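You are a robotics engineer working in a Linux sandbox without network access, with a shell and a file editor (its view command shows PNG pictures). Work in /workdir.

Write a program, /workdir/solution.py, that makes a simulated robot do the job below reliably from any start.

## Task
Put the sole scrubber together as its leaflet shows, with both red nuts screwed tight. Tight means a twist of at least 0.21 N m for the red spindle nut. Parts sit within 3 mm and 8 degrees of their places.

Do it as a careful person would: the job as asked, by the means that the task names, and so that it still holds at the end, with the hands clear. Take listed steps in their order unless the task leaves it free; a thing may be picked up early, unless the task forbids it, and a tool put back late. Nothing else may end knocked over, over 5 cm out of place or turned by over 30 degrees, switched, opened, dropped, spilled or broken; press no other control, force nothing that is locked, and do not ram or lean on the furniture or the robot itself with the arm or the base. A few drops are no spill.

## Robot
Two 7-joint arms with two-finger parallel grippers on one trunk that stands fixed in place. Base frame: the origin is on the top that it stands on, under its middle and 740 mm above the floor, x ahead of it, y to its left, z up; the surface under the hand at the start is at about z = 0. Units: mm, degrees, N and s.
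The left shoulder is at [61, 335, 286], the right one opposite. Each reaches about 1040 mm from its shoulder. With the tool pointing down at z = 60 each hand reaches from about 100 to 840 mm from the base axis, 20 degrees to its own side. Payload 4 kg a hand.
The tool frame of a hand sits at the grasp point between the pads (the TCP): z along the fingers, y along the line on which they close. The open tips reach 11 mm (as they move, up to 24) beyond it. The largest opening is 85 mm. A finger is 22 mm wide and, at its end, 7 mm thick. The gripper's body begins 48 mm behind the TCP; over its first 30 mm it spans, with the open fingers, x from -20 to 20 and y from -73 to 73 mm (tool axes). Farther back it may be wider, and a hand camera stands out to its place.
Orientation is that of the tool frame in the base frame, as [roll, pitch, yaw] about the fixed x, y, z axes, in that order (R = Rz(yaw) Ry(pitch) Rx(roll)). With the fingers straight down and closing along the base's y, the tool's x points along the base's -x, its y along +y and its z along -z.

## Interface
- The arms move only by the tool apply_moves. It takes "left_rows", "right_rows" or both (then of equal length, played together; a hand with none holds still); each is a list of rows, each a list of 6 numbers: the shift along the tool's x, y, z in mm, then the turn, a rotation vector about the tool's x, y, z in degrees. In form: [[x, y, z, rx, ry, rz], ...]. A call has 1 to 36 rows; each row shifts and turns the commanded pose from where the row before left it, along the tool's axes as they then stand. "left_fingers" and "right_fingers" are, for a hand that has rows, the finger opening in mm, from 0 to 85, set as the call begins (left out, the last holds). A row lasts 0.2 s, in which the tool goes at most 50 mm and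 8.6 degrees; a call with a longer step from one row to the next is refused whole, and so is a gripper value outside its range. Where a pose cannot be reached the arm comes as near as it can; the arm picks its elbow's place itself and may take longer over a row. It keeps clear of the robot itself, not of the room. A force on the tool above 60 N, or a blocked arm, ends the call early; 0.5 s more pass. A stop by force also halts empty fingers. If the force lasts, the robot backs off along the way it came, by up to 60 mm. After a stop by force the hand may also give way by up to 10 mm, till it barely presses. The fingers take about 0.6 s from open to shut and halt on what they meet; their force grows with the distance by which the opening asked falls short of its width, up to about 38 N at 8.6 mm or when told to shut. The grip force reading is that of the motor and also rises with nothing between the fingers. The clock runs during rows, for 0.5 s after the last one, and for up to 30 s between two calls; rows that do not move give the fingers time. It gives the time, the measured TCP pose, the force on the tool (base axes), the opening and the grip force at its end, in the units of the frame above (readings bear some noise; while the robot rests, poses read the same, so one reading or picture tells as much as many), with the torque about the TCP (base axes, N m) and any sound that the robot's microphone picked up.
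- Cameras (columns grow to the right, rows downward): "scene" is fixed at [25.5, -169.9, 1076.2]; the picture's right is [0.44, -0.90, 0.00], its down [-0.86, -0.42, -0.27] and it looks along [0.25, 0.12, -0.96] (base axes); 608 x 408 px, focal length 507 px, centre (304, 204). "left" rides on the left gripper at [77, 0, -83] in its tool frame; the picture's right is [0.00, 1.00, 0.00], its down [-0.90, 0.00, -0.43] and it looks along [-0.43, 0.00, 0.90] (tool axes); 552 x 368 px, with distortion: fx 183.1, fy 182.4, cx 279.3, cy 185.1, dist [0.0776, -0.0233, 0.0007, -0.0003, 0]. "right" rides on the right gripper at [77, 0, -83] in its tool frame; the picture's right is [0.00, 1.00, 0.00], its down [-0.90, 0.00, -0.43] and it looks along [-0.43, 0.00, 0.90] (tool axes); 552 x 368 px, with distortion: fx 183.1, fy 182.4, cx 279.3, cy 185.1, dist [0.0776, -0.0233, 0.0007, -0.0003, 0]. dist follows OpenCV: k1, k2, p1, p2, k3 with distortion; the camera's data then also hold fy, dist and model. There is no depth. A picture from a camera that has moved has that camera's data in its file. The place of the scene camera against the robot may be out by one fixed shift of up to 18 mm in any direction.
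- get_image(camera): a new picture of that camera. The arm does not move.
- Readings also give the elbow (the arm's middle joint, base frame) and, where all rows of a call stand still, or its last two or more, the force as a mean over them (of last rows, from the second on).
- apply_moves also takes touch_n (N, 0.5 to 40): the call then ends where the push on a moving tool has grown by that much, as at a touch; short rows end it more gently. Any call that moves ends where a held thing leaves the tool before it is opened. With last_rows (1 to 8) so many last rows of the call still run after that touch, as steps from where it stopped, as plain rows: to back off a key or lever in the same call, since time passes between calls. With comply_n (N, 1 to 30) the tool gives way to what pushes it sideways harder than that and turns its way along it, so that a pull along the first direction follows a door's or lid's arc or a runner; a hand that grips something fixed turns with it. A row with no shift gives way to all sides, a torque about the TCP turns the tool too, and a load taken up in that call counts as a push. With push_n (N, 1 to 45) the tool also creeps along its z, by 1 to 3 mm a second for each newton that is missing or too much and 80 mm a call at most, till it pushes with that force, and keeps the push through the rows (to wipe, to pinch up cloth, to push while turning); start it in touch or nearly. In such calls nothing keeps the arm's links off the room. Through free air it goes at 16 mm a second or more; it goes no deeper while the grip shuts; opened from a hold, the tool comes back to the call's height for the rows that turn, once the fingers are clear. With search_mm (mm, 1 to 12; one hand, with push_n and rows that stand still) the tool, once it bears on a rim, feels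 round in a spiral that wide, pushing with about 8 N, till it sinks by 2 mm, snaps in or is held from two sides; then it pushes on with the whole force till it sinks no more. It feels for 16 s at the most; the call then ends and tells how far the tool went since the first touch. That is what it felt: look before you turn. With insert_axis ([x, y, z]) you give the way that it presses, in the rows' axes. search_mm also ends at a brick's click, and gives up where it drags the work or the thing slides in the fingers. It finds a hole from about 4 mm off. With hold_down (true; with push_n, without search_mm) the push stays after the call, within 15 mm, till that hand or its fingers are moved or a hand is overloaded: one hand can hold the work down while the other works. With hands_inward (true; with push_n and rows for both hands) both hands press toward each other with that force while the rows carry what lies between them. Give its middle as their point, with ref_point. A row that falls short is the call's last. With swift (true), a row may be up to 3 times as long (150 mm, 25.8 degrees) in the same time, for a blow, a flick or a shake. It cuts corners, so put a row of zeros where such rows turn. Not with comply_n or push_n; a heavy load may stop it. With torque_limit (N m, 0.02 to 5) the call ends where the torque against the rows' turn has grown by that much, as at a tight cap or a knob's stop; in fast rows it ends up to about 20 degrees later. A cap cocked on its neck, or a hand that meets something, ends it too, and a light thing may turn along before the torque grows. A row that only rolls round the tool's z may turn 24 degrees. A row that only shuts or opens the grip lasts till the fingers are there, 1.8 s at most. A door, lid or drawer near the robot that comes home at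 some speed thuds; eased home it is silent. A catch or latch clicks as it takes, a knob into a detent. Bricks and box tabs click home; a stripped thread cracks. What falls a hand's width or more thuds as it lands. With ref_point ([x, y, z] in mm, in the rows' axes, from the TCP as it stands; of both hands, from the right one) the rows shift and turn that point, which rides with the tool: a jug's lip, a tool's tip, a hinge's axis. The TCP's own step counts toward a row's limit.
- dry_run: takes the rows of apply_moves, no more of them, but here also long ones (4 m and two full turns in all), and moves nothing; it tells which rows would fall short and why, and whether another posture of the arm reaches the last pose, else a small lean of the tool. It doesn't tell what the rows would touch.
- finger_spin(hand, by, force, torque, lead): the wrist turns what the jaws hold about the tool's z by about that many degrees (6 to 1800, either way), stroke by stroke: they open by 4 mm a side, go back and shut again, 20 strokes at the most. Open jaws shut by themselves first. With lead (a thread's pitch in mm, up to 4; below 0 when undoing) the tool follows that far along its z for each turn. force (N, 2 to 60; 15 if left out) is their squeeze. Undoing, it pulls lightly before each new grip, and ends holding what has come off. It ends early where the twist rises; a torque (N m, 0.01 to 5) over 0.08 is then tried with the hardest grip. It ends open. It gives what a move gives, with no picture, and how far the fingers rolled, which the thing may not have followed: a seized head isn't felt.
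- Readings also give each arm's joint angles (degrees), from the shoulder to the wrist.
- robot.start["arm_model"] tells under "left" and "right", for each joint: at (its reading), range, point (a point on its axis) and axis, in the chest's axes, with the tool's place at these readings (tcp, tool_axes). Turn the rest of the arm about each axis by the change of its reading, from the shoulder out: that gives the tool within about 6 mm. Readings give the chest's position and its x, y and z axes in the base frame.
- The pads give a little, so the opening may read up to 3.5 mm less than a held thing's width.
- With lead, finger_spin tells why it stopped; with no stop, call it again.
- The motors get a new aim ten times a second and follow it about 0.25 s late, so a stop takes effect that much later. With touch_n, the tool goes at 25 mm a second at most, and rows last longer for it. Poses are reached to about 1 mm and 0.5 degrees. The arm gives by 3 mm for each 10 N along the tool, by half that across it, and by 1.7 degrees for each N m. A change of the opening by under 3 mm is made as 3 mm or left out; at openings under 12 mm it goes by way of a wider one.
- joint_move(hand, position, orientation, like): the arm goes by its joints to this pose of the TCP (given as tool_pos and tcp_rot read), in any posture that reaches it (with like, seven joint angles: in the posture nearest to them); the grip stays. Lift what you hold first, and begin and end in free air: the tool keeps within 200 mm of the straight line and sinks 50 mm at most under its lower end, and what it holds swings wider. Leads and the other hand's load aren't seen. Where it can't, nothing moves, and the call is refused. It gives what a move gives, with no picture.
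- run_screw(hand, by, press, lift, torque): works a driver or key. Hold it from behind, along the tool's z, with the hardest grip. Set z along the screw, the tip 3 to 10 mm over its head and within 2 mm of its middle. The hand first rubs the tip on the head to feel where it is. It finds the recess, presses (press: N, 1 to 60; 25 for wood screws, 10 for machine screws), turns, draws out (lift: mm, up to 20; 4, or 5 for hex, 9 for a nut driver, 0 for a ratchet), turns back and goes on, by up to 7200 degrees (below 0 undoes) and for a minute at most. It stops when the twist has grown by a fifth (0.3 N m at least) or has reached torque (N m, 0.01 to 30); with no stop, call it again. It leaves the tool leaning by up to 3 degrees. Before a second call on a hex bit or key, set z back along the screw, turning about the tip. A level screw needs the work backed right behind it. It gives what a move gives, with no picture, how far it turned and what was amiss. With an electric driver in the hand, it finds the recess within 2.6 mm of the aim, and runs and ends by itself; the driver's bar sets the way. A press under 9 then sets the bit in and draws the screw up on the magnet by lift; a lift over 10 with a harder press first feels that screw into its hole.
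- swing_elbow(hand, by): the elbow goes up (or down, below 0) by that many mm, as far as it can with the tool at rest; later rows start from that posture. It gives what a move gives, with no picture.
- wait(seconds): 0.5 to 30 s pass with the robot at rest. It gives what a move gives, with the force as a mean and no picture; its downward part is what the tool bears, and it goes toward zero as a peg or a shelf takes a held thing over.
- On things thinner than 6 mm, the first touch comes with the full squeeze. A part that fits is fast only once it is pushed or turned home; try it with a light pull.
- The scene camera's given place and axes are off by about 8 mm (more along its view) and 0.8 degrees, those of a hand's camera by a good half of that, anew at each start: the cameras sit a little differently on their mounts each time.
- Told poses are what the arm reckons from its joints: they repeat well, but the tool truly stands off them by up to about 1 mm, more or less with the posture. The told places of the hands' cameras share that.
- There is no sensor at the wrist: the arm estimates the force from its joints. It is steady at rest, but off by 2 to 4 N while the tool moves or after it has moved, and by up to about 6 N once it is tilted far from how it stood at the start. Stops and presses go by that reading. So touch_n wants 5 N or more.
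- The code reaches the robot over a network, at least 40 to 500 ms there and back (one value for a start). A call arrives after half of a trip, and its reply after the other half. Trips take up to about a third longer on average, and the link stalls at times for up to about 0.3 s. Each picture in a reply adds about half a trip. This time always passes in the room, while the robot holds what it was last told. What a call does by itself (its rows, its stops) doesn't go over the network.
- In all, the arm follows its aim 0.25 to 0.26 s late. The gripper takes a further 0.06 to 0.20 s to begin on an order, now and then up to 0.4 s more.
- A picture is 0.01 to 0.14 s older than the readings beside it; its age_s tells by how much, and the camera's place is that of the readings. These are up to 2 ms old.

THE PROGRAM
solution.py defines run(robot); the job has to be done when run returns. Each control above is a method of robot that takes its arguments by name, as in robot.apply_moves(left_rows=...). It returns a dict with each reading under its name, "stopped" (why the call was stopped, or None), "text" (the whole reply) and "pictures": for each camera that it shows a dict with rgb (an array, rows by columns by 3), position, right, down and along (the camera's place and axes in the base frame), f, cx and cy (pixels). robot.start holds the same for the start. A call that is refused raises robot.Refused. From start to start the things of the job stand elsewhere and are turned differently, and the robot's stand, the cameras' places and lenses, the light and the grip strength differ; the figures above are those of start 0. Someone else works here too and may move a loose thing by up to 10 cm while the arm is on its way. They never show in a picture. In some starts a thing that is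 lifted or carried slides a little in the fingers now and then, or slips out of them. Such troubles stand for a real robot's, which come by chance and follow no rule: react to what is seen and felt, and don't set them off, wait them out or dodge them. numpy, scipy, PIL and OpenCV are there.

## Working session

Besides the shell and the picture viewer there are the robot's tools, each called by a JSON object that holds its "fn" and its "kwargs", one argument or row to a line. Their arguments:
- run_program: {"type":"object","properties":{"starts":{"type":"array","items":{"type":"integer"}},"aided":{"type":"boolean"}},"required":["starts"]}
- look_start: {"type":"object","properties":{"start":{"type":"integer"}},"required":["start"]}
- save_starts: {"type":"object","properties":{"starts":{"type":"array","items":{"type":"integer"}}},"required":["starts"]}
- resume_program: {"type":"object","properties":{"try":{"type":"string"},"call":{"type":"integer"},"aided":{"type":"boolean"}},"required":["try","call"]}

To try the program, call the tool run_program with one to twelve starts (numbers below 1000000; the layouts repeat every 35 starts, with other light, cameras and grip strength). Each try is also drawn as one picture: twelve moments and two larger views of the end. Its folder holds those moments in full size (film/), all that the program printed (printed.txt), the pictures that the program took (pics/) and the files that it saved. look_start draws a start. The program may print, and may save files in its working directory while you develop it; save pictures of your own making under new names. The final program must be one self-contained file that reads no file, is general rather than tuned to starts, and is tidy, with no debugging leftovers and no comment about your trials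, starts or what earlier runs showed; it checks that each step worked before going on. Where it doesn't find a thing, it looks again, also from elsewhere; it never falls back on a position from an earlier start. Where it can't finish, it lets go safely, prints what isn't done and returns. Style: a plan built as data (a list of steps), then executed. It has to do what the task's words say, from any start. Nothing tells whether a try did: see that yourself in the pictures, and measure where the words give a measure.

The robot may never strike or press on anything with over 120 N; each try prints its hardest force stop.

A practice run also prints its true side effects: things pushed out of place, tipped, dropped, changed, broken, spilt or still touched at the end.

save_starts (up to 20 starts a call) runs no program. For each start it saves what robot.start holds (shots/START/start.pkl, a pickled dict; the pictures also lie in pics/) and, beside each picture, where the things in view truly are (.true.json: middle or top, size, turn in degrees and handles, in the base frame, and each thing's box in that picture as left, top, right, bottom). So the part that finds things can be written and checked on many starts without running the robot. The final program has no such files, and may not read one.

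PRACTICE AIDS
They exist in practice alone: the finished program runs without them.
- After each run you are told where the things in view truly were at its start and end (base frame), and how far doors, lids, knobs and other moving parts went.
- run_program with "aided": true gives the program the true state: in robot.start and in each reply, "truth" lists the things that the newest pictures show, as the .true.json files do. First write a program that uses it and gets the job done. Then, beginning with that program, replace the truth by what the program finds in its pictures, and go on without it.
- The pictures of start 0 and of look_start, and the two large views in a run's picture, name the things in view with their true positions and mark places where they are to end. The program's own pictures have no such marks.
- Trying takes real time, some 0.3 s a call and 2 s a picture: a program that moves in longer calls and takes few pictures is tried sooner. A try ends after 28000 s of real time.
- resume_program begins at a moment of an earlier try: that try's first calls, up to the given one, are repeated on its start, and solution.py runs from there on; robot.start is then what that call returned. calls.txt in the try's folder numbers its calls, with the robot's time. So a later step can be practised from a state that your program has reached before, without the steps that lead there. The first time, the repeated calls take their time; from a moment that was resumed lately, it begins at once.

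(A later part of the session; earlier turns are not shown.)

```bash
cd /workdir; cat src/g_plan.py
```

```text
# ---------------------------------------------------------------- choosing grasps and ways

PARK = np.array([0.0, -10, 0, 40, 0, 50, 90])
LEANS = range(-40, 61, 10)
APPROACH = (150, 110, 70, 35, 0)  # heights over a grasp or a place; the first is where the arm swings in
HOVER_Z = 180.0  # of a part's foot over the housing
LOWEST_ON_SPINDLE = 75.0  # any lower and the spindle's pin would meet the palm
SPARE, RELEASE = 16.0, 11.0  # how much wider than a part the fingers come down on it, and leave it


def tip_reach(opening):
    """How far the fingertips stand beyond the TCP."""
    return np.interp(opening, [10, 30, 40, 50, 55, 65, 75, 85], [24.5, 23.7, 22.6, 21.1, 20.1, 17.8, 14.8, 11.0])


@cache
def hand_balls(opening):
    """Balls that cover the hand: rows of x, y, z in the tool's axes and radius."""
    tip, half = tip_reach(opening), opening / 2
    knuckle = [np.interp(opening, [0, 50, 85], values) for values in ([55, 61, 62], [-64, -76, -87])]
    finger = np.array([(x, half + 3.5, tip - 3.5, 3.5) for x in (-7.5, 0, 7.5)]
                      + [(x, half + out, tip - back, out) for x in (-5, 5) for out, back in ((6, 19), (8, 36))]
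                      + [(x, y, z, 11) for x in (-6, 6) for y, z in np.linspace((half + 15, tip - 50), knuckle, 4)]
                      + [(0, 0.6 * half + 8, -52, 20), (0, 30, -88, 24), (56, 11, -146, 18), (56, 32, -146, 18)])
    body = ([(0, 0, -68, 21), (-41, 0, -95, 19), (-41, 0, -110, 19), (82, 0, -99, 21), (55, 0, -116, 11)]
            + [(0, 0, -z, 42 if z < 220 else 47) for z in range(120, 320, 30)])
    return np.r_[finger, finger * [1, -1, 1, 1], body]


def load_balls(load):
    """Balls that cover the hand together with the edges of its load."""
    hull = load.hold.inverse()(load.part.kind.hull)
    points = hull[::2] if load.part.kind.round else np.array([(a + b) / 2 for a, b in product(hull, hull)])
    return np.r_[hand_balls(load.width), np.c_[points, np.ones(len(points))]]


def clearance(arm, postures, balls, solids):
    """For each posture, the least gap between the solids or the bench and the arm with these balls on its tool."""
    points = []
    for joints in postures:
        elbow, wrist, tool = arm.links(joints)
        points.append(np.r_[tool(balls[:, :3]), np.linspace(wrist, elbow, 7), np.linspace(elbow, arm.shoulder, 9)[:5]])
    points, radii = np.array(points), np.r_[balls[:, 3], np.full(12, 50.0)]
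    over_bench = np.where(radii > 10, points[..., 2], np.inf)  # the fingers may come near it
    return (np.min([over_bench] + [solid.distance(points) for solid in solids], 0) - radii).min(1)


def room(arm, tools, balls, solids):
    """The clearance along a row of tool poses; far below zero if the arm can't follow them smoothly."""
    postures = arm.follow(tools)
    return clearance(arm, postures, balls, solids).min() if postures else -999.0


def awkwardness(arm, tool):
    """Grows where the wrist is nearly straight, turned over or near the end of its spin."""
    joints = arm.posture(tool)
    if joints is None:
        return 999.0
    roll, tip, spin = np.abs(joints[4:])
    return max(30 - tip, 0) / 5 + max(roll - 60, 0) / 25 + (spin / 150) ** 4


def lowering(kind, seat, hold):
    """Tool poses on the way from over the housing down to where a part is let go."""
    lowest = max(seat.p[2], LOWEST_ON_SPINDLE * kind.round)
    return [seat.shifted(UP * (z - seat.p[2])) * hold for z in np.linspace(HOVER_Z, lowest, 4)]


def descent(tool):
    return [tool.shifted(UP * above) for above in APPROACH]


def best_of(options, cost, merit, cap):
    """The option whose capped merit less its cost is highest, and that score."""
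    best, top = None, -100.0
    for price, option in sorted(((cost(option), option) for option in options), key=lambda pair: pair[0]):
        if cap - price <= top:
            break
        score = min(merit(option), cap) - price
        if score > top:
            best, top = option, score
    return best, top


def way_out(arm, tool, balls, solids, straight):
    """A trail from free air down to a tool pose: its last stretch is upright, the rest slants off what is near."""
    def trail(shift):
        return [tool.shifted(by) for by in (shift, shift * [1, 1, 0] + UP * (straight + 25), UP * straight)]

    def merit(shift):
        top, knee, low = trail(shift)
        postures = arm.follow([Pose(p, tool.R) for p in [*np.linspace(tool.p, low.p, 2), *np.linspace(low.p, knee.p, 4)[1:],
                                                         *np.linspace(knee.p, top.p, 5)[1:]]])
        if not postures:
            return -999.0
        gaps = clearance(arm, postures, balls, solids)
        return min(gaps[4:].min(), 18) + 0.3 * min(gaps[-1], 40) + 3 * min(gaps.min() - min(gaps[0], 6), 0)

    shifts = [shift for top in (APPROACH[0], 210) for shift in [UP * top, *circle(25, top, 8)[0], *circle(50, top, 8)[0]]]
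    best = best_of(shifts, lambda shift: 0.05 * np.hypot(*shift[:2]) + 0.02 * shift[2], merit, 30)[0]
    return trail(best) if best is not None and best[:2].any() else [tool.shifted(UP * APPROACH[0] if best is None else best)]


@dataclass(eq=False)
class Part:
    name: str
    pose: Pose = None  # None while it isn't known where the part is
    mounted: bool = False
    tries: list = field(default_factory=list)  # the grasps that were tried on it

    @property
    def kind(self):
        return KINDS[self.name]

    @property
    def stance(self):
        """The one of its own axes that points up the most."""
        up = self.pose.R[2]
        return np.sign(up) * (np.abs(up) == np.abs(up).max())

    @property
    def ready(self):
        """Whether it stands upright on the bench."""
        return self.pose.R[2, 2] > 0.998 and self.pose.p[2] < 2

    @property
    def width(self):
        """Across its height where it lies on its side, else across its y."""
        return self.kind.height if self.stance[1] else self.kind.width

    def rests(self):
        """Its orientations on the bench after it is set down, at most a quarter turn about the pads nearer to upright."""
        if self.stance[1] or self.stance[2] < 0:
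            return [turn("y", 90), turn("y", -90)]
        return [np.eye(3)]


@dataclass
class Grasp:
    hand: Hand
    part: Part
    yaw: float
    lean: float

    def tool(self):
        """The tool's pose with the pads on the part."""
        part, kind, pose = self.part, self.part.kind, self.part.pose
        across = turn("z", self.yaw)[:, 1]
        if kind.round:
            closing = unit(across - pose.R[:, 2] * (pose.R[:, 2] @ across))
        else:
            closing = pose.R[:, 2 if part.stance[1] else 1]
            closing = closing * np.sign(closing @ across)
        ahead = unit(np.cross(closing, UP))
        axes = np.c_[ahead, closing, np.cross(ahead, closing)] @ pointing_down(0, self.lean)
        tip = tip_reach(part.width)
        pinch = axes @ [-4 * np.clip(self.lean / 20, -1, 1), 0, tip - 6]
        drop = -tip * axes[2, 2] + 11 * abs(axes[2, 0]) + (part.width / 2 + 5) * abs(axes[2, 1])
        middle = pose([0, 0, kind.height / 2 if part.stance[1] else max(kind.height / 2, kind.floor + 2)])
        floor = pose(kind.hull)[:, 2].min() + (kind.floor if part.ready else 1.5)
        tips = floor if part.ready else max(floor, middle[2] - 13)
        return Pose(np.array([middle[0] - pinch[0], middle[1] - pinch[1], tips + drop]), axes)

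    def load(self):
        return Load(self.part, self.part.pose.inverse() * self.tool(), self.part.width)

    def cost(self):
        """Prefer an upright hand, a short reach, the arm that is at work already, and no repeat of a failure."""
        repeats = sum(3 + 7 * (other.hand is self.hand) * np.exp(-abs(wrap(other.yaw - self.yaw)) / 40
                                                                 - abs(other.lean - self.lean) / 20)
                      for other in self.part.tries)
        offset, tool = self.part.pose.p - self.hand.arm.shoulder, self.tool()
        return (0.15 * abs(self.lean) + 0.15 * max(-self.lean, 0) + 40 * abs(tool.R[2, 1]) + 0.006 * np.hypot(*offset[:2])
                + repeats + 1.0 * self.hand.parked + awkwardness(self.hand.arm, tool))


class Bench:
    """What is known of the bench: the housing as each arm reckons it, the parts, and all else as solids."""

    def __init__(self, hands):
        self.hands, self.housing, self.others = hands, {}, []
        self.parts = [Part(name) for action, name, _ in PLAN if action == "mount"]

    def loose(self, name=None):
        return [part for part in self.parts if part.pose and not part.mounted and name in (None, part.name)]

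    def solids(self, hand, without=None, axis=None):
        """All that this hand has to keep off, but for one part or what stands on one upright axis."""
        housing = self.housing[hand.name]
        things = [part_solid(part.kind, part.pose) for part in self.parts if part.pose and part is not without]
        things += [Solid.column(housing([0, side * SPINDLE_Y, 0]), 7, PIN_Z) for side in (-1, 1)]
        things = [solid for solid in things if axis is None or np.hypot(*(solid.middle - axis)[:2]) > 6]
        bases = [Solid.column(other.arm.shoulder, *((50, 345) if other is hand else (62, 760))) for other in self.hands]
        trunk = [Solid.column(np.zeros(2), 62, 135), Solid.column(np.zeros(2), 36, 1100)]
        return things + bases + trunk + [Solid.box(housing, HOUSING_HALF, FRAME_Z)] + self.others

    def seat(self, hand, name, side):
        """Where the next part of this name goes."""
        housing = self.housing[hand.name]
        if not KINDS[name].round:
            return housing * Pose.flat(0, side * SLOT_Y, DECK_Z)
        axis = housing([0, side * SPINDLE_Y, 0])
        below = [part.kind.height for part in self.parts if part.mounted and np.hypot(*(part.pose.p - axis)[:2]) < 6]
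        return housing * Pose.flat(0, side * SPINDLE_Y, COLLAR_Z + sum(below))

    def seating(self, hand, load, side):
        """The best of the turns in which a load fits its seat, and its score."""
        kind, seat = load.part.kind, self.seat(hand, load.part.name, side)
        balls, solids = hand_balls(kind.width + RELEASE), self.solids(hand, load.part, seat.p)
        return best_of([seat * Pose.flat(0, 0, 0, yaw) for yaw in np.arange(0, 360, kind.period or 30)],
                       lambda pose: awkwardness(hand.arm, pose * load.hold),
                       lambda pose: room(hand.arm, lowering(kind, pose, load.hold), balls, solids), 6)

    def laying(self, hand, load):
        """The best pose in which to set a load down on a free patch of the bench, and its score."""
        part, balls, solids = load.part, hand_balls(min(load.width + RELEASE, 85)), self.solids(hand, load.part)
        spots = level_grid(np.arange(160, 560, 40), np.arange(-440, 441, 40), 0.0).reshape(-1, 3)
        spare = np.min([solid.distance(spots) for solid in solids], 0) - np.hypot(*part.kind.half)
        worth = np.minimum(spare, 60) - 0.03 * np.linalg.norm(spots - part.pose.p, axis=1)
        options = []
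        for index, rest, yaw in product(np.argsort(-worth)[:8], part.rests(), range(0, 360, 30)):
            hull = part.kind.hull @ (turn("z", yaw) @ rest).T
            pose = Pose(spots[index] - [*hull.mean(0)[:2], hull[:, 2].min()], turn("z", yaw) @ rest)
            if spare[index] > 10 and (pose * load.hold).R[2, 2] < -0.3:
                options.append((pose, 0.05 * (worth.max() - worth[index])))
        best, score = best_of(options, lambda option: option[1] + awkwardness(hand.arm, option[0] * load.hold),
                              lambda option: room(hand.arm, descent(option[0] * load.hold), balls, solids) - 8, 6)
        return best and best[0], score

    def choose_grasp(self, parts, side):
        """The one of these parts, the arm and the grasp with the most room at both ends."""
        options = [Grasp(hand, part, yaw, lean) for part, hand, lean in product(parts, self.hands, LEANS)
                   for yaw in range(0, 360, 10 if part.kind.round else 90)]
        solids = {(hand, part): self.solids(hand, part) for part, hand in product(parts, self.hands)}

        def merit(grasp):
            hand, part = grasp.hand, grasp.part
            gap = room(hand.arm, descent(grasp.tool()), hand_balls(part.width + SPARE), solids[hand, part])
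            if gap < -15:
                return -999.0
            then = self.seating(hand, grasp.load(), side) if part.ready else self.laying(hand, grasp.load())
            return min(gap, 14) + 2 * min(gap - 4, 0) + min(then[1] - 5, 0)

        return best_of(options, Grasp.cost, merit, 14)[0]

    def route(self, hand, goal):
        """Postures by which the arm swings to a goal posture with room to spare."""
        if not self.others:  # the survey keeps high above the bench
            return [goal]
        arm, start = hand.arm, hand.joints
        balls = load_balls(hand.load) if hand.load else hand_balls(round(hand.width))
        solids = self.solids(hand, hand.load and hand.load.part)

        def beside(joints):
            shifts = [UP * 70, UP * 160, *circle(110, 90, 8)[0]]
            return [via for via in (arm.posture(arm.links(joints)[2].shifted(by)) for by in shifts) if via is not None]

        def merit(way):
            legs = [np.linspace(a, b, 2 + int(np.abs(b - a).max() / 4)) for a, b in zip([start] + way, way)]
            return clearance(arm, np.concatenate(legs), balls, solids).min()

        ends = min(*clearance(arm, [start, goal], balls, solids), 30)
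        ways = [[goal]] + [[via, goal] for joints in (start, goal, (start + goal) / 2) for via in beside(joints)]
        ways += [[first, second, goal] for first, second in product(beside(start), beside(goal))]
        way = best_of(ways, lambda option: 3 * len(option), merit, ends - 2)[0]
        if not way or merit(way) < min(ends - 4, 14):
            raise Setback("there is no free way for the arm")
        return way
```

```bash
cd /workdir; cat src/h_job.py; cat dev/hooks.py dev/rec.py
```

```text
# ---------------------------------------------------------------- the job

SURVEY = [  # x, y (outward), z, yaw (outward), lean: views that cover an arm's half of the bench
    (420, 200, 300, 10, 0), (520, 300, 320, 20, -10), (480, 290, 280, 90, -15), (310, 290, 270, 95, -20),
    (330, 300, 270, 165, -20), (340, 150, 270, 180, 0), (210, 90, 270, 180, -10), (250, 100, 270, 265, -15)]
ROUND_THE_HOUSING = [  # ahead, aside, z, yaw: views for the calibration
    (35, 0, 235, 270), (30, -60, 205, 180), (30, 60, 205, 180), (35, 0, 235, 90), (30, 60, 205, 5), (30, -60, 205, 5)]
PECKS = {  # shifts along a part's x and y, and turns, tried in this order where it doesn't go in
    True: [(0, 0, 0), (1, 0, 0), (-1, 0, 0), (0, 1, 0), (0, -1, 0), (0, 0, 4), (0, 0, -4), (1.2, 1.2, 0),
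           (-1.2, 1.2, 0), (-1.2, -1.2, 0), (1.2, -1.2, 0), (2.2, 0, 0), (-2.2, 0, 0), (0, 2.2, 0), (0, -2.2, 0)],
    False: [(0, 0, 0), (1, 0, 0), (-1, 0, 0), (0, 1, 0), (0, -1, 0), (1, 1, 0), (-1, 1, 0), (-1, -1, 0), (1, -1, 0),
            (0, 0, 1.2), (0, 0, -1.2), (2, 0.5, 0), (2, -0.5, 0), (-2, -0.5, 0), (-2, 0.5, 0), (0, 2, 0), (0, -2, 0)]}
SUPPORT = {"guard": 0.35, "brush": 0.35}  # share of its edges by which a part counts as seen; 0.6 for the others
ATTEMPTS = 8


class Job:
    def __init__(self, robot):
        self.hands = [Hand(robot, name) for name in HANDS]
        self.bench = Bench(self.hands)

    # ---- moving about

    def park(self, hand):
        if not hand.parked:
            self.rise(hand)
            for joints in self.bench.route(hand, PARK):
                hand.swing(joints)
            hand.parked = True

    @staticmethod
    def rise(hand):
        if hand.over:
            hand.move(hand.over)
            hand.over = None

    def travel(self, hand, tools):
        """Swing the hand through free air to the first of these poses, in a posture that leads on to the others."""
        postures = hand.arm.follow(tools)
        if not postures:
            raise Setback("a pose is out of reach")
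        self.rise(hand)
        for other in self.hands:
            if other is not hand:
                self.park(other)
        for joints in self.bench.route(hand, postures[0]):
            hand.swing(joints)
        hand.over = hand.aim if len(tools) > 1 else None

    def tour(self, hand, tools):
        """Pictures from those of the poses that the hand gets to."""
        views = []
        for tool in tools:
            with suppress(Setback):
                self.travel(hand, [tool])
                views.append(hand.look())
        return views

    # ---- looking

    def overview(self, hand, lift=0):
        side = SIDE[hand.name]
        return self.tour(hand, [Pose(np.array([x, side * y, z + lift]), pointing_down(side * yaw, lean))
                                for x, y, z, yaw, lean in SURVEY])

    def circle_housing(self, hand, housing):
        side = SIDE[hand.name]
        return self.tour(hand, [Pose((housing * Pose.flat(0, 0, 0, side * yaw))([ahead, side * aside, z]),
                                     pointing_down(housing.yaw + side * yaw)) for ahead, aside, z, yaw in ROUND_THE_HOUSING])

    def survey(self):
        """Calibrate both cameras, and find the housing, the parts and all that is in the way."""
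        bench, views, housing = self.bench, [], None
        for hand in self.hands:
            wide = self.overview(hand)
            hand.eye.balance(wide)
            housing = housing or spot_housing(wide) or spot_housing(self.overview(hand, lift=60))
            if not housing:
                raise Setback("the housing was not found")
            close = self.circle_housing(hand, housing)
            housing, misfit = calibrate(close, housing) if len(close) > 3 else (None, np.inf)
            if misfit > 0.7:
                raise Setback("the views of the housing do not agree")
            bench.housing[hand.name] = housing
            views += wide + close
        self.update(views)
        bench.others = map_bench(views, bench.solids(self.hands[0]))

    def sight(self, views, name, pose):
        """Measure a part near this pose in the nearest views that show it; None if they don't bear it out."""
        rim = pose(circle(0.7 * KINDS[name].half[1], KINDS[name].height / 2, 6)[0])
        views = sorted((view for view in views if view.shows(rim).all()), key=lambda v: np.linalg.norm(v.camera.p - pose.p))
        for chosen in [views[:4]] + [[view] for view in views[:4] if len(views) > 1] if views else []:
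            found, support = measure(chosen, name, pose)
            if support > SUPPORT.get(name, 0.6) and np.linalg.norm(found.p - pose.p) < 12:
                return found
        return None

    def update(self, views, middle=(380, 0), reach=(400, 620)):
        """Bring the loose parts' places up to date from these views; true if any lies elsewhere than thought."""
        bench, seen, news = self.bench, [], []
        xs, ys = (np.arange(centre - half, centre + half, CELL) for centre, half in zip(middle, reach))
        housing = Solid.box(bench.housing[HANDS[0]], HOUSING_HALF, FRAME_Z)
        for name, rough in spot_parts(views, xs, ys):
            hidden = min(solid.distance(rough.p) for solid in bench.others + [housing]) < -8
            pose = not hidden and self.sight(views, name, rough)
            same = [part for part in bench.loose(name) if pose and np.linalg.norm(part.pose.p - pose.p) < 10]
            if same:
                seen.append(same[0])
            elif pose:
                news.append((name, pose))
        changed = False
        for name, pose in news:
            def strayed(part):
                return np.linalg.norm(part.pose.p - pose.p) if part.pose else 139

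            missing = [part for part in bench.parts if part.name == name and not part.mounted and part not in seen
                       and strayed(part) < 140 and not (part.pose and self.sight(views, name, part.pose))]
            if missing:
                part = min(missing, key=strayed)
                part.pose, part.tries, changed = pose, [], True
                seen.append(part)
        return changed

    def search(self, middle):
        """Look at a place from several sides, and take in the parts that lie round it."""
        hand = min(self.hands, key=lambda other: np.linalg.norm(other.arm.shoulder - middle) + 150 * other.parked)
        solids, tools = self.bench.solids(hand), []
        for quarter in range(0, 360, 90):
            options = [Pose(turn("z", quarter + yaw) @ [-back, 0, z] + middle * [1, 1, 0], pointing_down(quarter + yaw, lean))
                       for yaw, back, z, lean in product((0, -30, 30), (-30, 40, 120), (200, 260), (0, -20, 20))]
            tools += [tool for tool in options if room(hand.arm, [tool], hand_balls(85), solids) > 25][:1]
        self.rise(hand)
        hand.grip(85)
        views = self.tour(hand, tools)
        return bool(views) and self.update(views, middle[:2], (240, 240))

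    def search_all(self):
        for hand in self.hands:
            self.rise(hand)
            hand.grip(85)
        self.update([view for hand in self.hands for view in self.overview(hand)])

    # ---- handling

    def confirm(self, grasp):
        """Measure the part from where the hand is, and make sure that nothing round it has been moved."""
        part, view = grasp.part, grasp.hand.look()
        pose = self.sight([view], part.name, part.pose)
        if pose:
            part.pose = pose
        if self.update([view], part.pose.p[:2], (160, 160)):
            raise Setback("a part has been moved")
        if not pose:
            place, part.pose = part.pose.p, None
            self.search(place)
            raise Setback(f"the {part.name} was not seen where it lay")

    def pick(self, grasp):
        """Take the part and lift it; returns the tool's pose in the part's frame."""
        hand, part, kind = grasp.hand, grasp.part, grasp.part.kind
        part.tries.append(grasp)
        self.travel(hand, grasp.descent())
        self.confirm(grasp)
        hand.move(grasp.tool(50), opening=kind.width + SPARE, touch_n=12)
        self.confirm(grasp)
        hand.move(grasp.tool(), step=5, touch_n=8)
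        hand.grip(0)
        pose = hand.holds(kind) and self.sight([hand.look()], part.name, part.pose)
        if not pose:
            hand.grip(kind.width + SPARE)
            raise Setback(f"the fingers did not close well on the {part.name}")
        part.pose, hand.load = pose, grasp
        hold = pose.inverse() * hand.aim
        hand.over = hand.aim.shifted(UP * APPROACH[0])
        self.rise(hand)
        return hold

    def insert(self, hand, kind, hold, seat):
        """Lower the held part into its seat, feeling round where it lands on an edge."""
        def tool(z, peck):
            return (seat * Pose.flat(peck[0], peck[1], z - seat.p[2], peck[2])) * hold

        def foot():
            return (hand.tool * hold.inverse()).p[2]

        entry = PIN_Z if kind.round else FRAME_Z
        lowest = max(seat.p[2], LOWEST_ON_SPINDLE * kind.round)
        goal, enough = (lowest - 2.5 * (lowest == seat.p[2]), lowest + 2.5) if kind.period else (PIN_Z - 12, PIN_Z - 4)
        hand.move(tool(entry + 5, (0, 0, 0)), touch_n=12 if not kind.round else 20)
        for peck in PECKS[kind.round]:
            if any(peck):
                hand.move(tool(foot() + 3, peck))
            hand.slide(tool(goal, peck), step=2.0 if kind.round else 1.0, touch_n=6 if kind.round else 5)
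            if foot() < enough:
                return
        raise Setback("the part does not go into its seat")

    def mount(self, name, side):
        bench = self.bench
        if not bench.loose(name):
            self.search_all()
        grasp = bench.choose_grasp(name, side)
        if not grasp:
            raise Setback(f"no {name} was found within reach")
        hand, part = grasp.hand, grasp.part
        hold = self.pick(grasp)
        seat = bench.placing(hand, part, hold, side)[0]
        if not seat:
            raise Setback(f"the {name} can't be set in as it is held")
        self.travel(hand, lowering(part.kind, seat, hold))
        hand.look()
        self.insert(hand, part.kind, hold, seat)
        hand.let_go(part.kind)
        part.pose, part.mounted = seat, True
        self.rise(hand)
        hand.look()

    def tighten(self, name, side):
        bench = self.bench
        housing = bench.housing[HANDS[0]]
        nut = min((part for part in bench.parts if part.name == name and part.mounted),
                  key=lambda part: np.linalg.norm(part.pose.p - housing([0, side * SPINDLE_Y, 0])))
        hand = min(self.hands, key=lambda other: np.linalg.norm(other.arm.shoulder - nut.pose.p) + 150 * other.parked)
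        nut.pose = bench.housing[hand.name] * Pose.flat(0, side * SPINDLE_Y, PIN_Z - 8)
        offset = nut.pose.p - hand.arm.shoulder
        grasp = Grasp(hand, nut, np.degrees(np.arctan2(offset[1], offset[0])) + 180, 0)
        self.travel(hand, [grasp.tool(50), grasp.tool()])
        hand.grip(nut.kind.width + SPARE)
        hand.look()
        hand.move(grasp.tool(), step=5, touch_n=8)
        stops = 0
        for _ in range(6):
            stops = stops + 1 if hand.spin(NUT_TORQUE) else 0
            if stops == 2:
                break
        hand.move(hand.aim.shifted(UP * 50))
        hand.over = None
        hand.look()

    def recover(self):
        """After a setback: put back what is still held, note what is lost, and get into free air."""
        for hand in self.hands:
            grasp = hand.load
            if grasp and hand.holds(grasp.part.kind):
                self.travel(hand, grasp.descent())
                hand.slide(grasp.tool(25), touch_n=10)
                hand.slide(grasp.tool(-4), step=2, touch_n=6)
                hand.let_go(grasp.part.kind)
            elif grasp:
                hand.load, grasp.part.pose = None, None
                self.search(hand.tool.p)
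            self.rise(hand)

    def attempt(self, action, *details):
        """Carry out one step, anew after each setback; returns what kept it from being done, if anything."""
        trouble = None
        for _ in range(ATTEMPTS):
            try:
                self.recover()
                return getattr(self, action)(*details)
            except Setback as setback:
                trouble = setback
        return trouble


def run(robot):
    job = Job(robot)
    steps = [("survey",)] + PLAN
    for index, step in enumerate(steps):
        trouble = job.attempt(*step)
        if trouble:
            print(f"Stopped, as {trouble}. Not done: {steps[index:]}")
            break
    else:
        print("The sole scrubber is put together and both nuts are tight.")
    for hand in job.hands:
        job.attempt("park", hand)


# ---- dev hooks
def _kindof(n):
    for k,v in {'black brush':'black ring','blue brush':'blue ring','white brush':'white ring','flange':'flange','nut':'nut','guard':'guard','sole brush':'brush'}.items():
        if k in n: return v
def _near(name,p):
    c=[t for t in REC.truth if _kindof(t['name'])==name]
    if not c: return None
    t=min(c,key=lambda t:np.linalg.norm(np.array(t['centre'])-p)); return t['centre'],t['yaw'],t['tilt']
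def _wrapm(cls,name,pre=None,post=None):
    f=getattr(cls,name)
    def g(*a,**k):
        if pre: pre(*a,**k)
        try: r=f(*a,**k)
        except Setback as e:
            if not getattr(e,'told',0): e.told=1; dbg(f'!! #{REC.n} t={REC.clock} SETBACK in {name}:',e)
            raise
        if post: post(r,*a,**k)
        return r
    setattr(cls,name,g)
_wrapm(Job,'mount',lambda j,n,s:dbg(f'== #{REC.n} t={REC.clock} mount',n,s))
_wrapm(Job,'tighten',lambda j,n,s:dbg(f'== #{REC.n} t={REC.clock} tighten',n,s))
_wrapm(Job,'recover'); _wrapm(Job,'travel')
_wrapm(Job,'search',lambda j,m:dbg('search',m))
_wrapm(Job,'search_all',lambda j:dbg('search_all'))
_wrapm(Job,'survey',None,lambda r,j:dbg('survey',{h:(P.p,round(P.yaw,2)) for h,P in j.bench.housing.items()},'missing',[p.name for p in j.bench.parts if not p.pose],'solids',len(j.bench.others)))
_wrapm(Job,'update',None,lambda r,j,v,*a:(r and len(v)<20) and dbg('update changed',[(p.name,p.pose and p.pose.p[:2].round()) for p in j.bench.parts if not p.mounted]))
_wrapm(Job,'pick',lambda j,g:dbg(f'pick {g.hand.name} {g.part.pose.p[:2].round()} yaw {g.yaw%360:.0f} lean {g.lean} gap {j.bench.picking(g,j.bench.solids(g.hand,g.part)):.1f}'),
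       lambda r,j,g:dbg('  held',g.part.pose.p[:2],round(g.part.pose.yaw,1),'w',g.hand.width,'truth',_near(g.part.name,g.part.pose.p)))
_wrapm(Job,'insert',lambda j,h,k,hold,seat:(setattr(REC,'n0',REC.n),dbg('  hover',seat.p,round(seat.yaw),'truth',_near(h.load.part.name,seat.p+UP*100))),
       lambda r,j,h,k,hold,seat:dbg('  in: calls',REC.n-REC.n0,'foot %.1f'%(h.tool*hold.inverse()).p[2]))
_wrapm(Bench,'route',None,lambda r,b,h,g:len(r)>1 and dbg('  route',len(r)))
_wrapm(Hand,'spin',None,lambda r,h,t:dbg('  spin',r,h.tool.p,REC.clock))


# ---- dev recorder
import pickle as _pk, time as _tm, builtins as _bi, traceback as _tb
_LOG=open('log.txt','a',buffering=1)
def dbg(*a): _bi.print(*a,file=_LOG)
np.set_printoptions(precision=2,suppress=True,linewidth=220)
class _Rec:
    def __init__(s,robot):
        s._r=robot; s.Refused=robot.Refused; s.start=robot.start; s.f=open('rec.pkl','wb'); s.n=0; s.truth=[]; s.clock=0; s._dump('start',{},robot.start)
    def _dump(s,name,kw,r):
        if isinstance(r,dict):
            r=dict(r); r['pictures']={c:dict(P,rgb=cv2.imencode('.png',P['rgb'])[1]) for c,P in r.get('pictures',{}).items()}
            for c in ('left','right','scene'): r.pop(c,None)
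            if r.get('truth'): s.truth=r['truth']
            s.clock=r.get('clock',s.clock)
        _pk.dump((name,kw,r),s.f); s.f.flush()
    def __getattr__(s,name):
        def call(**kw):
            s.n+=1
            try: r=getattr(s._r,name)(**kw)
            except s.Refused as e:
                dbg(f'#{s.n} REFUSED',name,e); s._dump(name,kw,str(e)); raise
            s._dump(name,kw,r)
            extra=[l for l in r['text'].split('\n') if any(k in l for k in ('sound','leant','heard','thud','crack','microphone'))]
            if (r.get('stopped') and 'as much as was asked' not in r['stopped']) or extra: dbg(f'#{s.n} t={s.clock} {name} STOP',r.get('stopped'),extra)
            return r
        return call
_run=run
def run(robot):
    global REC
    REC=_Rec(robot)
    try: _run(REC)
    except Exception:
        dbg(_tb.format_exc()); raise
```

```bash
cd /workdir; cat dev/ds.py dev/calls.py dev/pics.py dev/slides.py dev/t_plan.py dev/t_hard.py dev/t_map.py; ls runs; ls runs/014_start0 runs/014_start0/pics | head -30
```

```text
import pickle,glob,time,sys,os
for f in sorted(glob.glob('/workdir/src/[a-h]_*.py')): exec(compile(open(f).read(),f,'exec'))
np.set_printoptions(precision=2,suppress=True,linewidth=200)
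def dbg(*a): print(*a)
def toolpose(r,h): return Pose(np.array(r[h+'_tool_pos'],float),Rotation.from_euler('xyz',r[h+'_tcp_rot'],degrees=True).as_matrix())
def records(d):
    f=open(d+'/rec.pkl','rb')
    while True:
        try: n,kw,r=pickle.load(f)
        except EOFError: return
        if isinstance(r,dict):
            for P in r['pictures'].values(): P['rgb']=cv2.imdecode(P['rgb'],1)
        yield n,kw,r
def load(s,cal=True):
    d=sorted(glob.glob(f'/workdir/runs/01[23]_start{s}'))[-1]; views=[]; T={}
    for n,kw,r in records(d):
        if n=='start': st=r; eyes={h:Eye(r['pictures'][h],toolpose(r,h)) for h in HANDS}
        if not isinstance(r,dict): continue
        if 'left_tool_pos' in r: last=r
        if n=='get_image':
            h=kw['camera']; v=View(eyes[h],r['pictures'][h]['rgb'],toolpose(last,h)); v.hand=h; v.tag='sur' if sum(x.hand==h for x in views)<8 else 'cal'; views.append(v)
        for t in r.get('truth',[]): T[(t['name'],tuple(t['centre']))]=t
    for h in eyes: eyes[h].balance([v for v in views if v.hand==h and v.tag=='sur'])
    H=None
    if cal:
        fn=f'/workdir/dev/cal{s}.pkl'
        if not os.path.exists(fn):
            H0=spot_housing(views[:8]); out={}
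            for h in HANDS:
                H,e=calibrate([v for v in views if v.hand==h and v.tag=='cal'],H0); out[h]=(H.p,H.R,eyes[h].mount.p,eyes[h].mount.R)
            pickle.dump(out,open(fn,'wb'))
        out=pickle.load(open(fn,'rb'))
        for h in HANDS: eyes[h].mount=Pose(*out[h][2:]); H=Pose(*out[h][:2])
    return st,eyes,views,list(T.values()),H

def kindof(n):
    for k,v in {'black brush':'black ring','blue brush':'blue ring','white brush':'white ring','flange':'flange','nut':'nut','guard':'guard','sole brush':'brush'}.items():
        if k in n: return v

def truepose(t):
    k=kindof(t['name']); return Pose.flat(*t['centre'][:2],t['foot_top_z'][0],t['yaw']+(0 if KINDS[k].round else 90))
import sys,pickle,numpy as np
np.set_printoptions(precision=1,suppress=True,linewidth=220)
d=sys.argv[1]; a=int(sys.argv[2]); b=int(sys.argv[3]); want=sys.argv[4:] 
f=open(f'/workdir/runs/{d}/rec.pkl','rb'); n=0
while True:
    try: name,kw,r=pickle.load(f)
    except EOFError: break
    if a<=n<=b:
        h=kw.get('hand') or kw.get('camera') or ('left' if 'left_rows' in kw else 'right')
        if isinstance(r,str): print(n,name,h,'REFUSED',np.array(kw.get('position',[])),np.array(kw.get('like',[])))
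        elif name=='get_image':
            print(n,'image',h,[(t['name'],t['centre'],t['yaw'],t['tilt']) for t in r.get('truth',[]) if any(w in t['name'] for w in want)])
        else:
            rows=kw.get(h+'_rows'); ex={k:v for k,v in kw.items() if not k.endswith('_rows') and k not in('hand','position','orientation','like')}
            print(n,f"t={r['clock']}",name[:5],h[0],len(rows) if rows else '',ex or '','p',np.array(r[h+'_tool_pos']),'r',np.array(r[h+'_tcp_rot']).round(),'w',r[h+'_width'],'g',r[h+'_grasp_force'],'F',np.array(r[h+'_force']),
                  ('q '+str(np.array(r[h+'_joint angles']).round())+(' goal '+str(np.array(kw['like']).round()) if r['stopped'] else '')) if name=='joint_move' else '',(r['stopped'] or '')[:70],[(t['name'],t['centre'],t['yaw'],t['tilt']) for t in r.get('truth',[]) if any(w in t['name'] for w in want)] or '')
    n+=1
import sys,pickle,numpy as np,cv2
d=sys.argv[1]; cols=int(sys.argv[2]); scale=float(sys.argv[3]); want=[int(a) for a in sys.argv[4:]]
f=open(f'/workdir/runs/{d}/rec.pkl','rb'); n=0; ims={}
while True:
    try: name,kw,r=pickle.load(f)
    except EOFError: break
    if n in want and isinstance(r,dict) and r['pictures']:
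        c=kw.get('camera') or list(r['pictures'])[0]
        im=cv2.imdecode(r['pictures'][c]['rgb'],1)[...,::-1].copy(); im=cv2.resize(im,(int(552*scale),int(368*scale)),interpolation=cv2.INTER_CUBIC)
        cv2.putText(im,f'{n} {c}',(4,16),0,0.55,(0,255,255),2); ims[n]=im
    n+=1
L=[ims[n] for n in want if n in ims]
while len(L)%cols: L.append(np.zeros_like(L[0]))
cv2.imwrite('/workdir/viz/p.png',np.vstack([np.hstack(L[i:i+cols]) for i in range(0,len(L),cols)]))
exec(open('/workdir/dev/ds.py').read())
def recs(d):
    f=open(d+'/rec.pkl','rb')
    while True:
        try: yield pickle.load(f)
        except EOFError: return
for d in sys.argv[1:]:
    print('#####',d); held={}; last={}; known={}
    for i,(n,kw,r) in enumerate(recs('/workdir/runs/'+d)):
        if not isinstance(r,dict) or 'left_tool_pos' not in r: continue
        T=[t for t in r.get('truth',[]) if kindof(t['name'])]
        for h in HANDS:
            P=toolpose(r,h); w=r[h+'_width']; g=r[h+'_grasp_force']
            if g>10 and w>2 and n!='finger_spin':
                c=[t for t in T if np.linalg.norm(P.p-t['centre'])<60 and abs(KINDS[kindof(t['name'])].width-w)<4]
                if not c: continue
                t=min(c,key=lambda t:np.linalg.norm(P.p-t['centre'])); q=P.inverse()(np.array(t['centre']))
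                if h not in held: held[h]=(q,i,t['name'])
                elif np.linalg.norm(q-held[h][0])>2.2 and t['name']==held[h][2]:
                    print(i,n,h,t['name'],'slid',q-held[h][0],'since',held[h][1],'tilt',t['tilt'],'z',P.p[2],(r['stopped'] or '')[:60]); held[h]=(q,i,t['name'])
            else:
                if h in held and 'left the tool' in (r['stopped'] or ''): print(i,n,h,held[h][2],'LOST at',P.p,'picked',held[h][1],[(t['centre'],t['tilt']) for t in T if t['name']==held[h][2]])
                held.pop(h,None)
exec(open('dev/ds.py').read())
class R: pass
def world(s):
    st,eyes,views,T,H=load(s); r=R(); r.start=st; job=Job(r); b=job.bench; b.housing={h:H for h in HANDS}
    for t in T:
        k=kindof(t['name'])
        if k: [p for p in b.parts if p.name==k and not p.pose][0].pose=truepose(t)
    for d in pickle.load(open(f'dev/sol{s}.pkl','rb')):
        x=Solid.__new__(Solid); x.__dict__=d; b.others.append(x)
    for h in job.hands: h.joints=PARK; h.parked=True
    return job,b
if __name__=='__main__':
  for s in map(int,sys.argv[1:]):
    job,b=world(s); t0=time.time(); out=[]
    for a,name,side in PLAN:
        if a!='mount': continue
        g=b.choose_grasp(name,side)
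        if not g: out.append(f'NONE {name}'); continue
        gap=b.picking(g,b.solids(g.hand,g.part)); seat,pl=b.placing(g.hand,g.part,g.hold(),side); h=g.hand
        for o in job.hands:
            if o is not h: o.parked=True; o.joints=PARK
        q=h.arm.follow(g.descent())[0]; r1=b.route(h,q); h.joints=q; h.load=g; h.width=g.part.kind.width
        q=h.arm.follow(lowering(g.part.kind,seat,g.hold()))[0]; r2=b.route(h,q); h.joints=q; h.load=None; h.parked=False
        if gap<8 or abs(g.lean)>20 or pl<1 or len(r1)+len(r2)>4: out.append(f'{name} {g.part.pose.p[:2].astype(int)} {h.name[0]} y{g.yaw%360:.0f} l{g.lean} gap {gap:.0f} pl {pl:.0f} r{len(r1)}{len(r2)}')
        g.part.pose,g.part.mounted=seat,True
    print(s,'%.0fs'%(time.time()-t0),' | '.join(out),flush=True)
exec(open('dev/t_plan.py').read().split("if __name__")[0])
def why(g,solids):
    k=g.part.kind; balls=hand_balls(k.width+SPARE); worst=(999,)
    qs=g.hand.arm.follow(g.descent())
    for back,q in zip(APPROACH,qs):
        e,w,tool=g.hand.arm.links(q); P=np.r_[tool(balls[:,:3]),np.linspace(w,e,7),np.linspace(e,g.hand.arm.shoulder,9)[:5]]; r=np.r_[balls[:,3],np.full(12,50.)]
        for s in solids:
            d=s.distance(P)-r; i=d.argmin()
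            if d[i]<worst[0]: worst=(round(d[i],1),back,balls[i].round() if i<len(balls) else 'arm%d'%(i-len(balls)),s.middle[:2].round(),round(s.top))
    return worst,qs[0].round(),qs[-1].round()
for s,xy in eval(sys.argv[1]):
    job,b=world(s); part=min(b.parts,key=lambda p:np.linalg.norm(p.pose.p[:2]-xy)); b.parts=[part]
    print('==',s,part.name,part.pose.p,round(part.pose.yaw),[ (x.corners[:,1].min().round(),x.corners[:,1].max().round(),x.corners[:,0].min().round()) for x in b.others if x.slope.any()] if xy[0]>450 else '')
    for h in job.hands:
        S=b.solids(h,part); O=[Grasp(h,part,y,l) for l in LEANS for y in part.pose.yaw+np.arange(0,360,10 if part.kind.round else 180)]
        O=sorted([(b.picking(g,S),i) +(g,) for i,g in enumerate(O)],reverse=True)[:2]
        for gap,_,g in O:
            if gap>-900: print('  ',h.name,round(g.yaw%360),g.lean,round(gap),*why(g,S))
exec(open('dev/ds.py').read())
xs,ys=np.arange(-40,840,4.),np.arange(-640,640,4.); zs=np.arange(0,280,6.); ims=[]
def known_of(T,H):
    K=[part_solid(kindof(t['name']),truepose(t)) for t in T if kindof(t['name'])]
    K+=[Solid.box(H,HOUSING_HALF,57)]+[Solid.column(H([0,s*80,0]),8,143) for s in(-1,1)]+[Solid.column(np.array([61,s*335]),50,700) for s in (-1,1)]+[Solid.column(np.array([0,0]),62,1100)]
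    return K
if __name__=='__main__':
  for s in map(int,sys.argv[1:]):
    st,eyes,views,T,H=load(s)
    S=np.load(f'dev/S{s}.npy').astype(np.float32); z=zs[S.argmax(0)]; c=S.max(0)
    sweep_heights=lambda *a: level_grid(xs,ys,z)[(c>.25)&(xs[:,None]>=60)]
    K=known_of(T,H); sol=map_bench(views,K); pickle.dump([vars(x) for x in sol],open(f'dev/sol{s}.pkl','wb'))
    im=cv2.applyColorMap((z*255/280).astype(np.uint8),cv2.COLORMAP_TURBO); im[c<.25]=0; im//=2
    im=cv2.resize(im[::-1,::-1],None,fx=1.1,fy=1.1,interpolation=0); px=lambda p:np.round(np.c_[(638-p[:,1]),(838-p[:,0])]*1.1/4).astype(np.int32)
    for x in K: cv2.polylines(im,[px(x.corners)],True,(0,255,0))
    for x in sol:
        cv2.polylines(im,[px(x.corners)],True,(255,255,255)); m=x.corners.mean(0); cv2.putText(im,'%d'%(x.top+m@x.slope),tuple(map(int,px(m[None])[0])),0,.35,(0,255,255))
    for t in T:
        if 'leaflet' in t['name']: cv2.polylines(im,[px(Solid.box(Pose.flat(*t['centre'][:2],0,t['yaw']),np.array(t['size'][:2])/2,0).corners)],True,(0,0,255))
    print(s,[(np.round(x.slope,2).tolist()) for x in sol if x.slope.any()],[np.round(x.distance(H.p[None])[0]) for x in sol if x.top==3000],'toe',np.round(min(x.distance(H([[-42,365,125.]]))[0] for x in sol)))
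    cv2.putText(im,str(s),(5,15),0,.5,(255,255,255)); ims.append(im)
  cv2.imwrite('viz/m1.png',np.vstack([np.hstack(ims[i:i+4]) for i in range(0,len(ims),4)]))
002_start1
003_start0
004_start0
005_start1
006_start0
006_start13
006_start2
006_start8
007_start1
007_start10
007_start11
007_start17
007_start18
007_start19
007_start4
007_start7
008_start0
009_start0
010_start0
011_start0
012_start0
012_start1
012_start2
012_start3
012_start4
012_start5
012_start6
012_start7
012_start8
012_start9
013_start10
013_start11
013_start12
013_start13
013_start14
013_start15
013_start16
013_start17
013_start18
013_start19
013_start2
014_start0
014_start1
014_start19
014_start8
015_start8
016_start0
017_start0
018_start0
019_start0
runs/014_start0:
calls.txt
film
film.png
log.txt
pics
printed.txt
rec.pkl
solution.py

runs/014_start0/pics:
000_left.json
000_left.png
000_right.json
000_right.png
000_scene.json
000_scene.png
004_right.json
004_right.png
006_right.json
006_right.png
009_right.json
009_right.png
011_right.json
011_right.png
014_right.json
014_right.png
016_right.json
016_right.png
018_right.json
```

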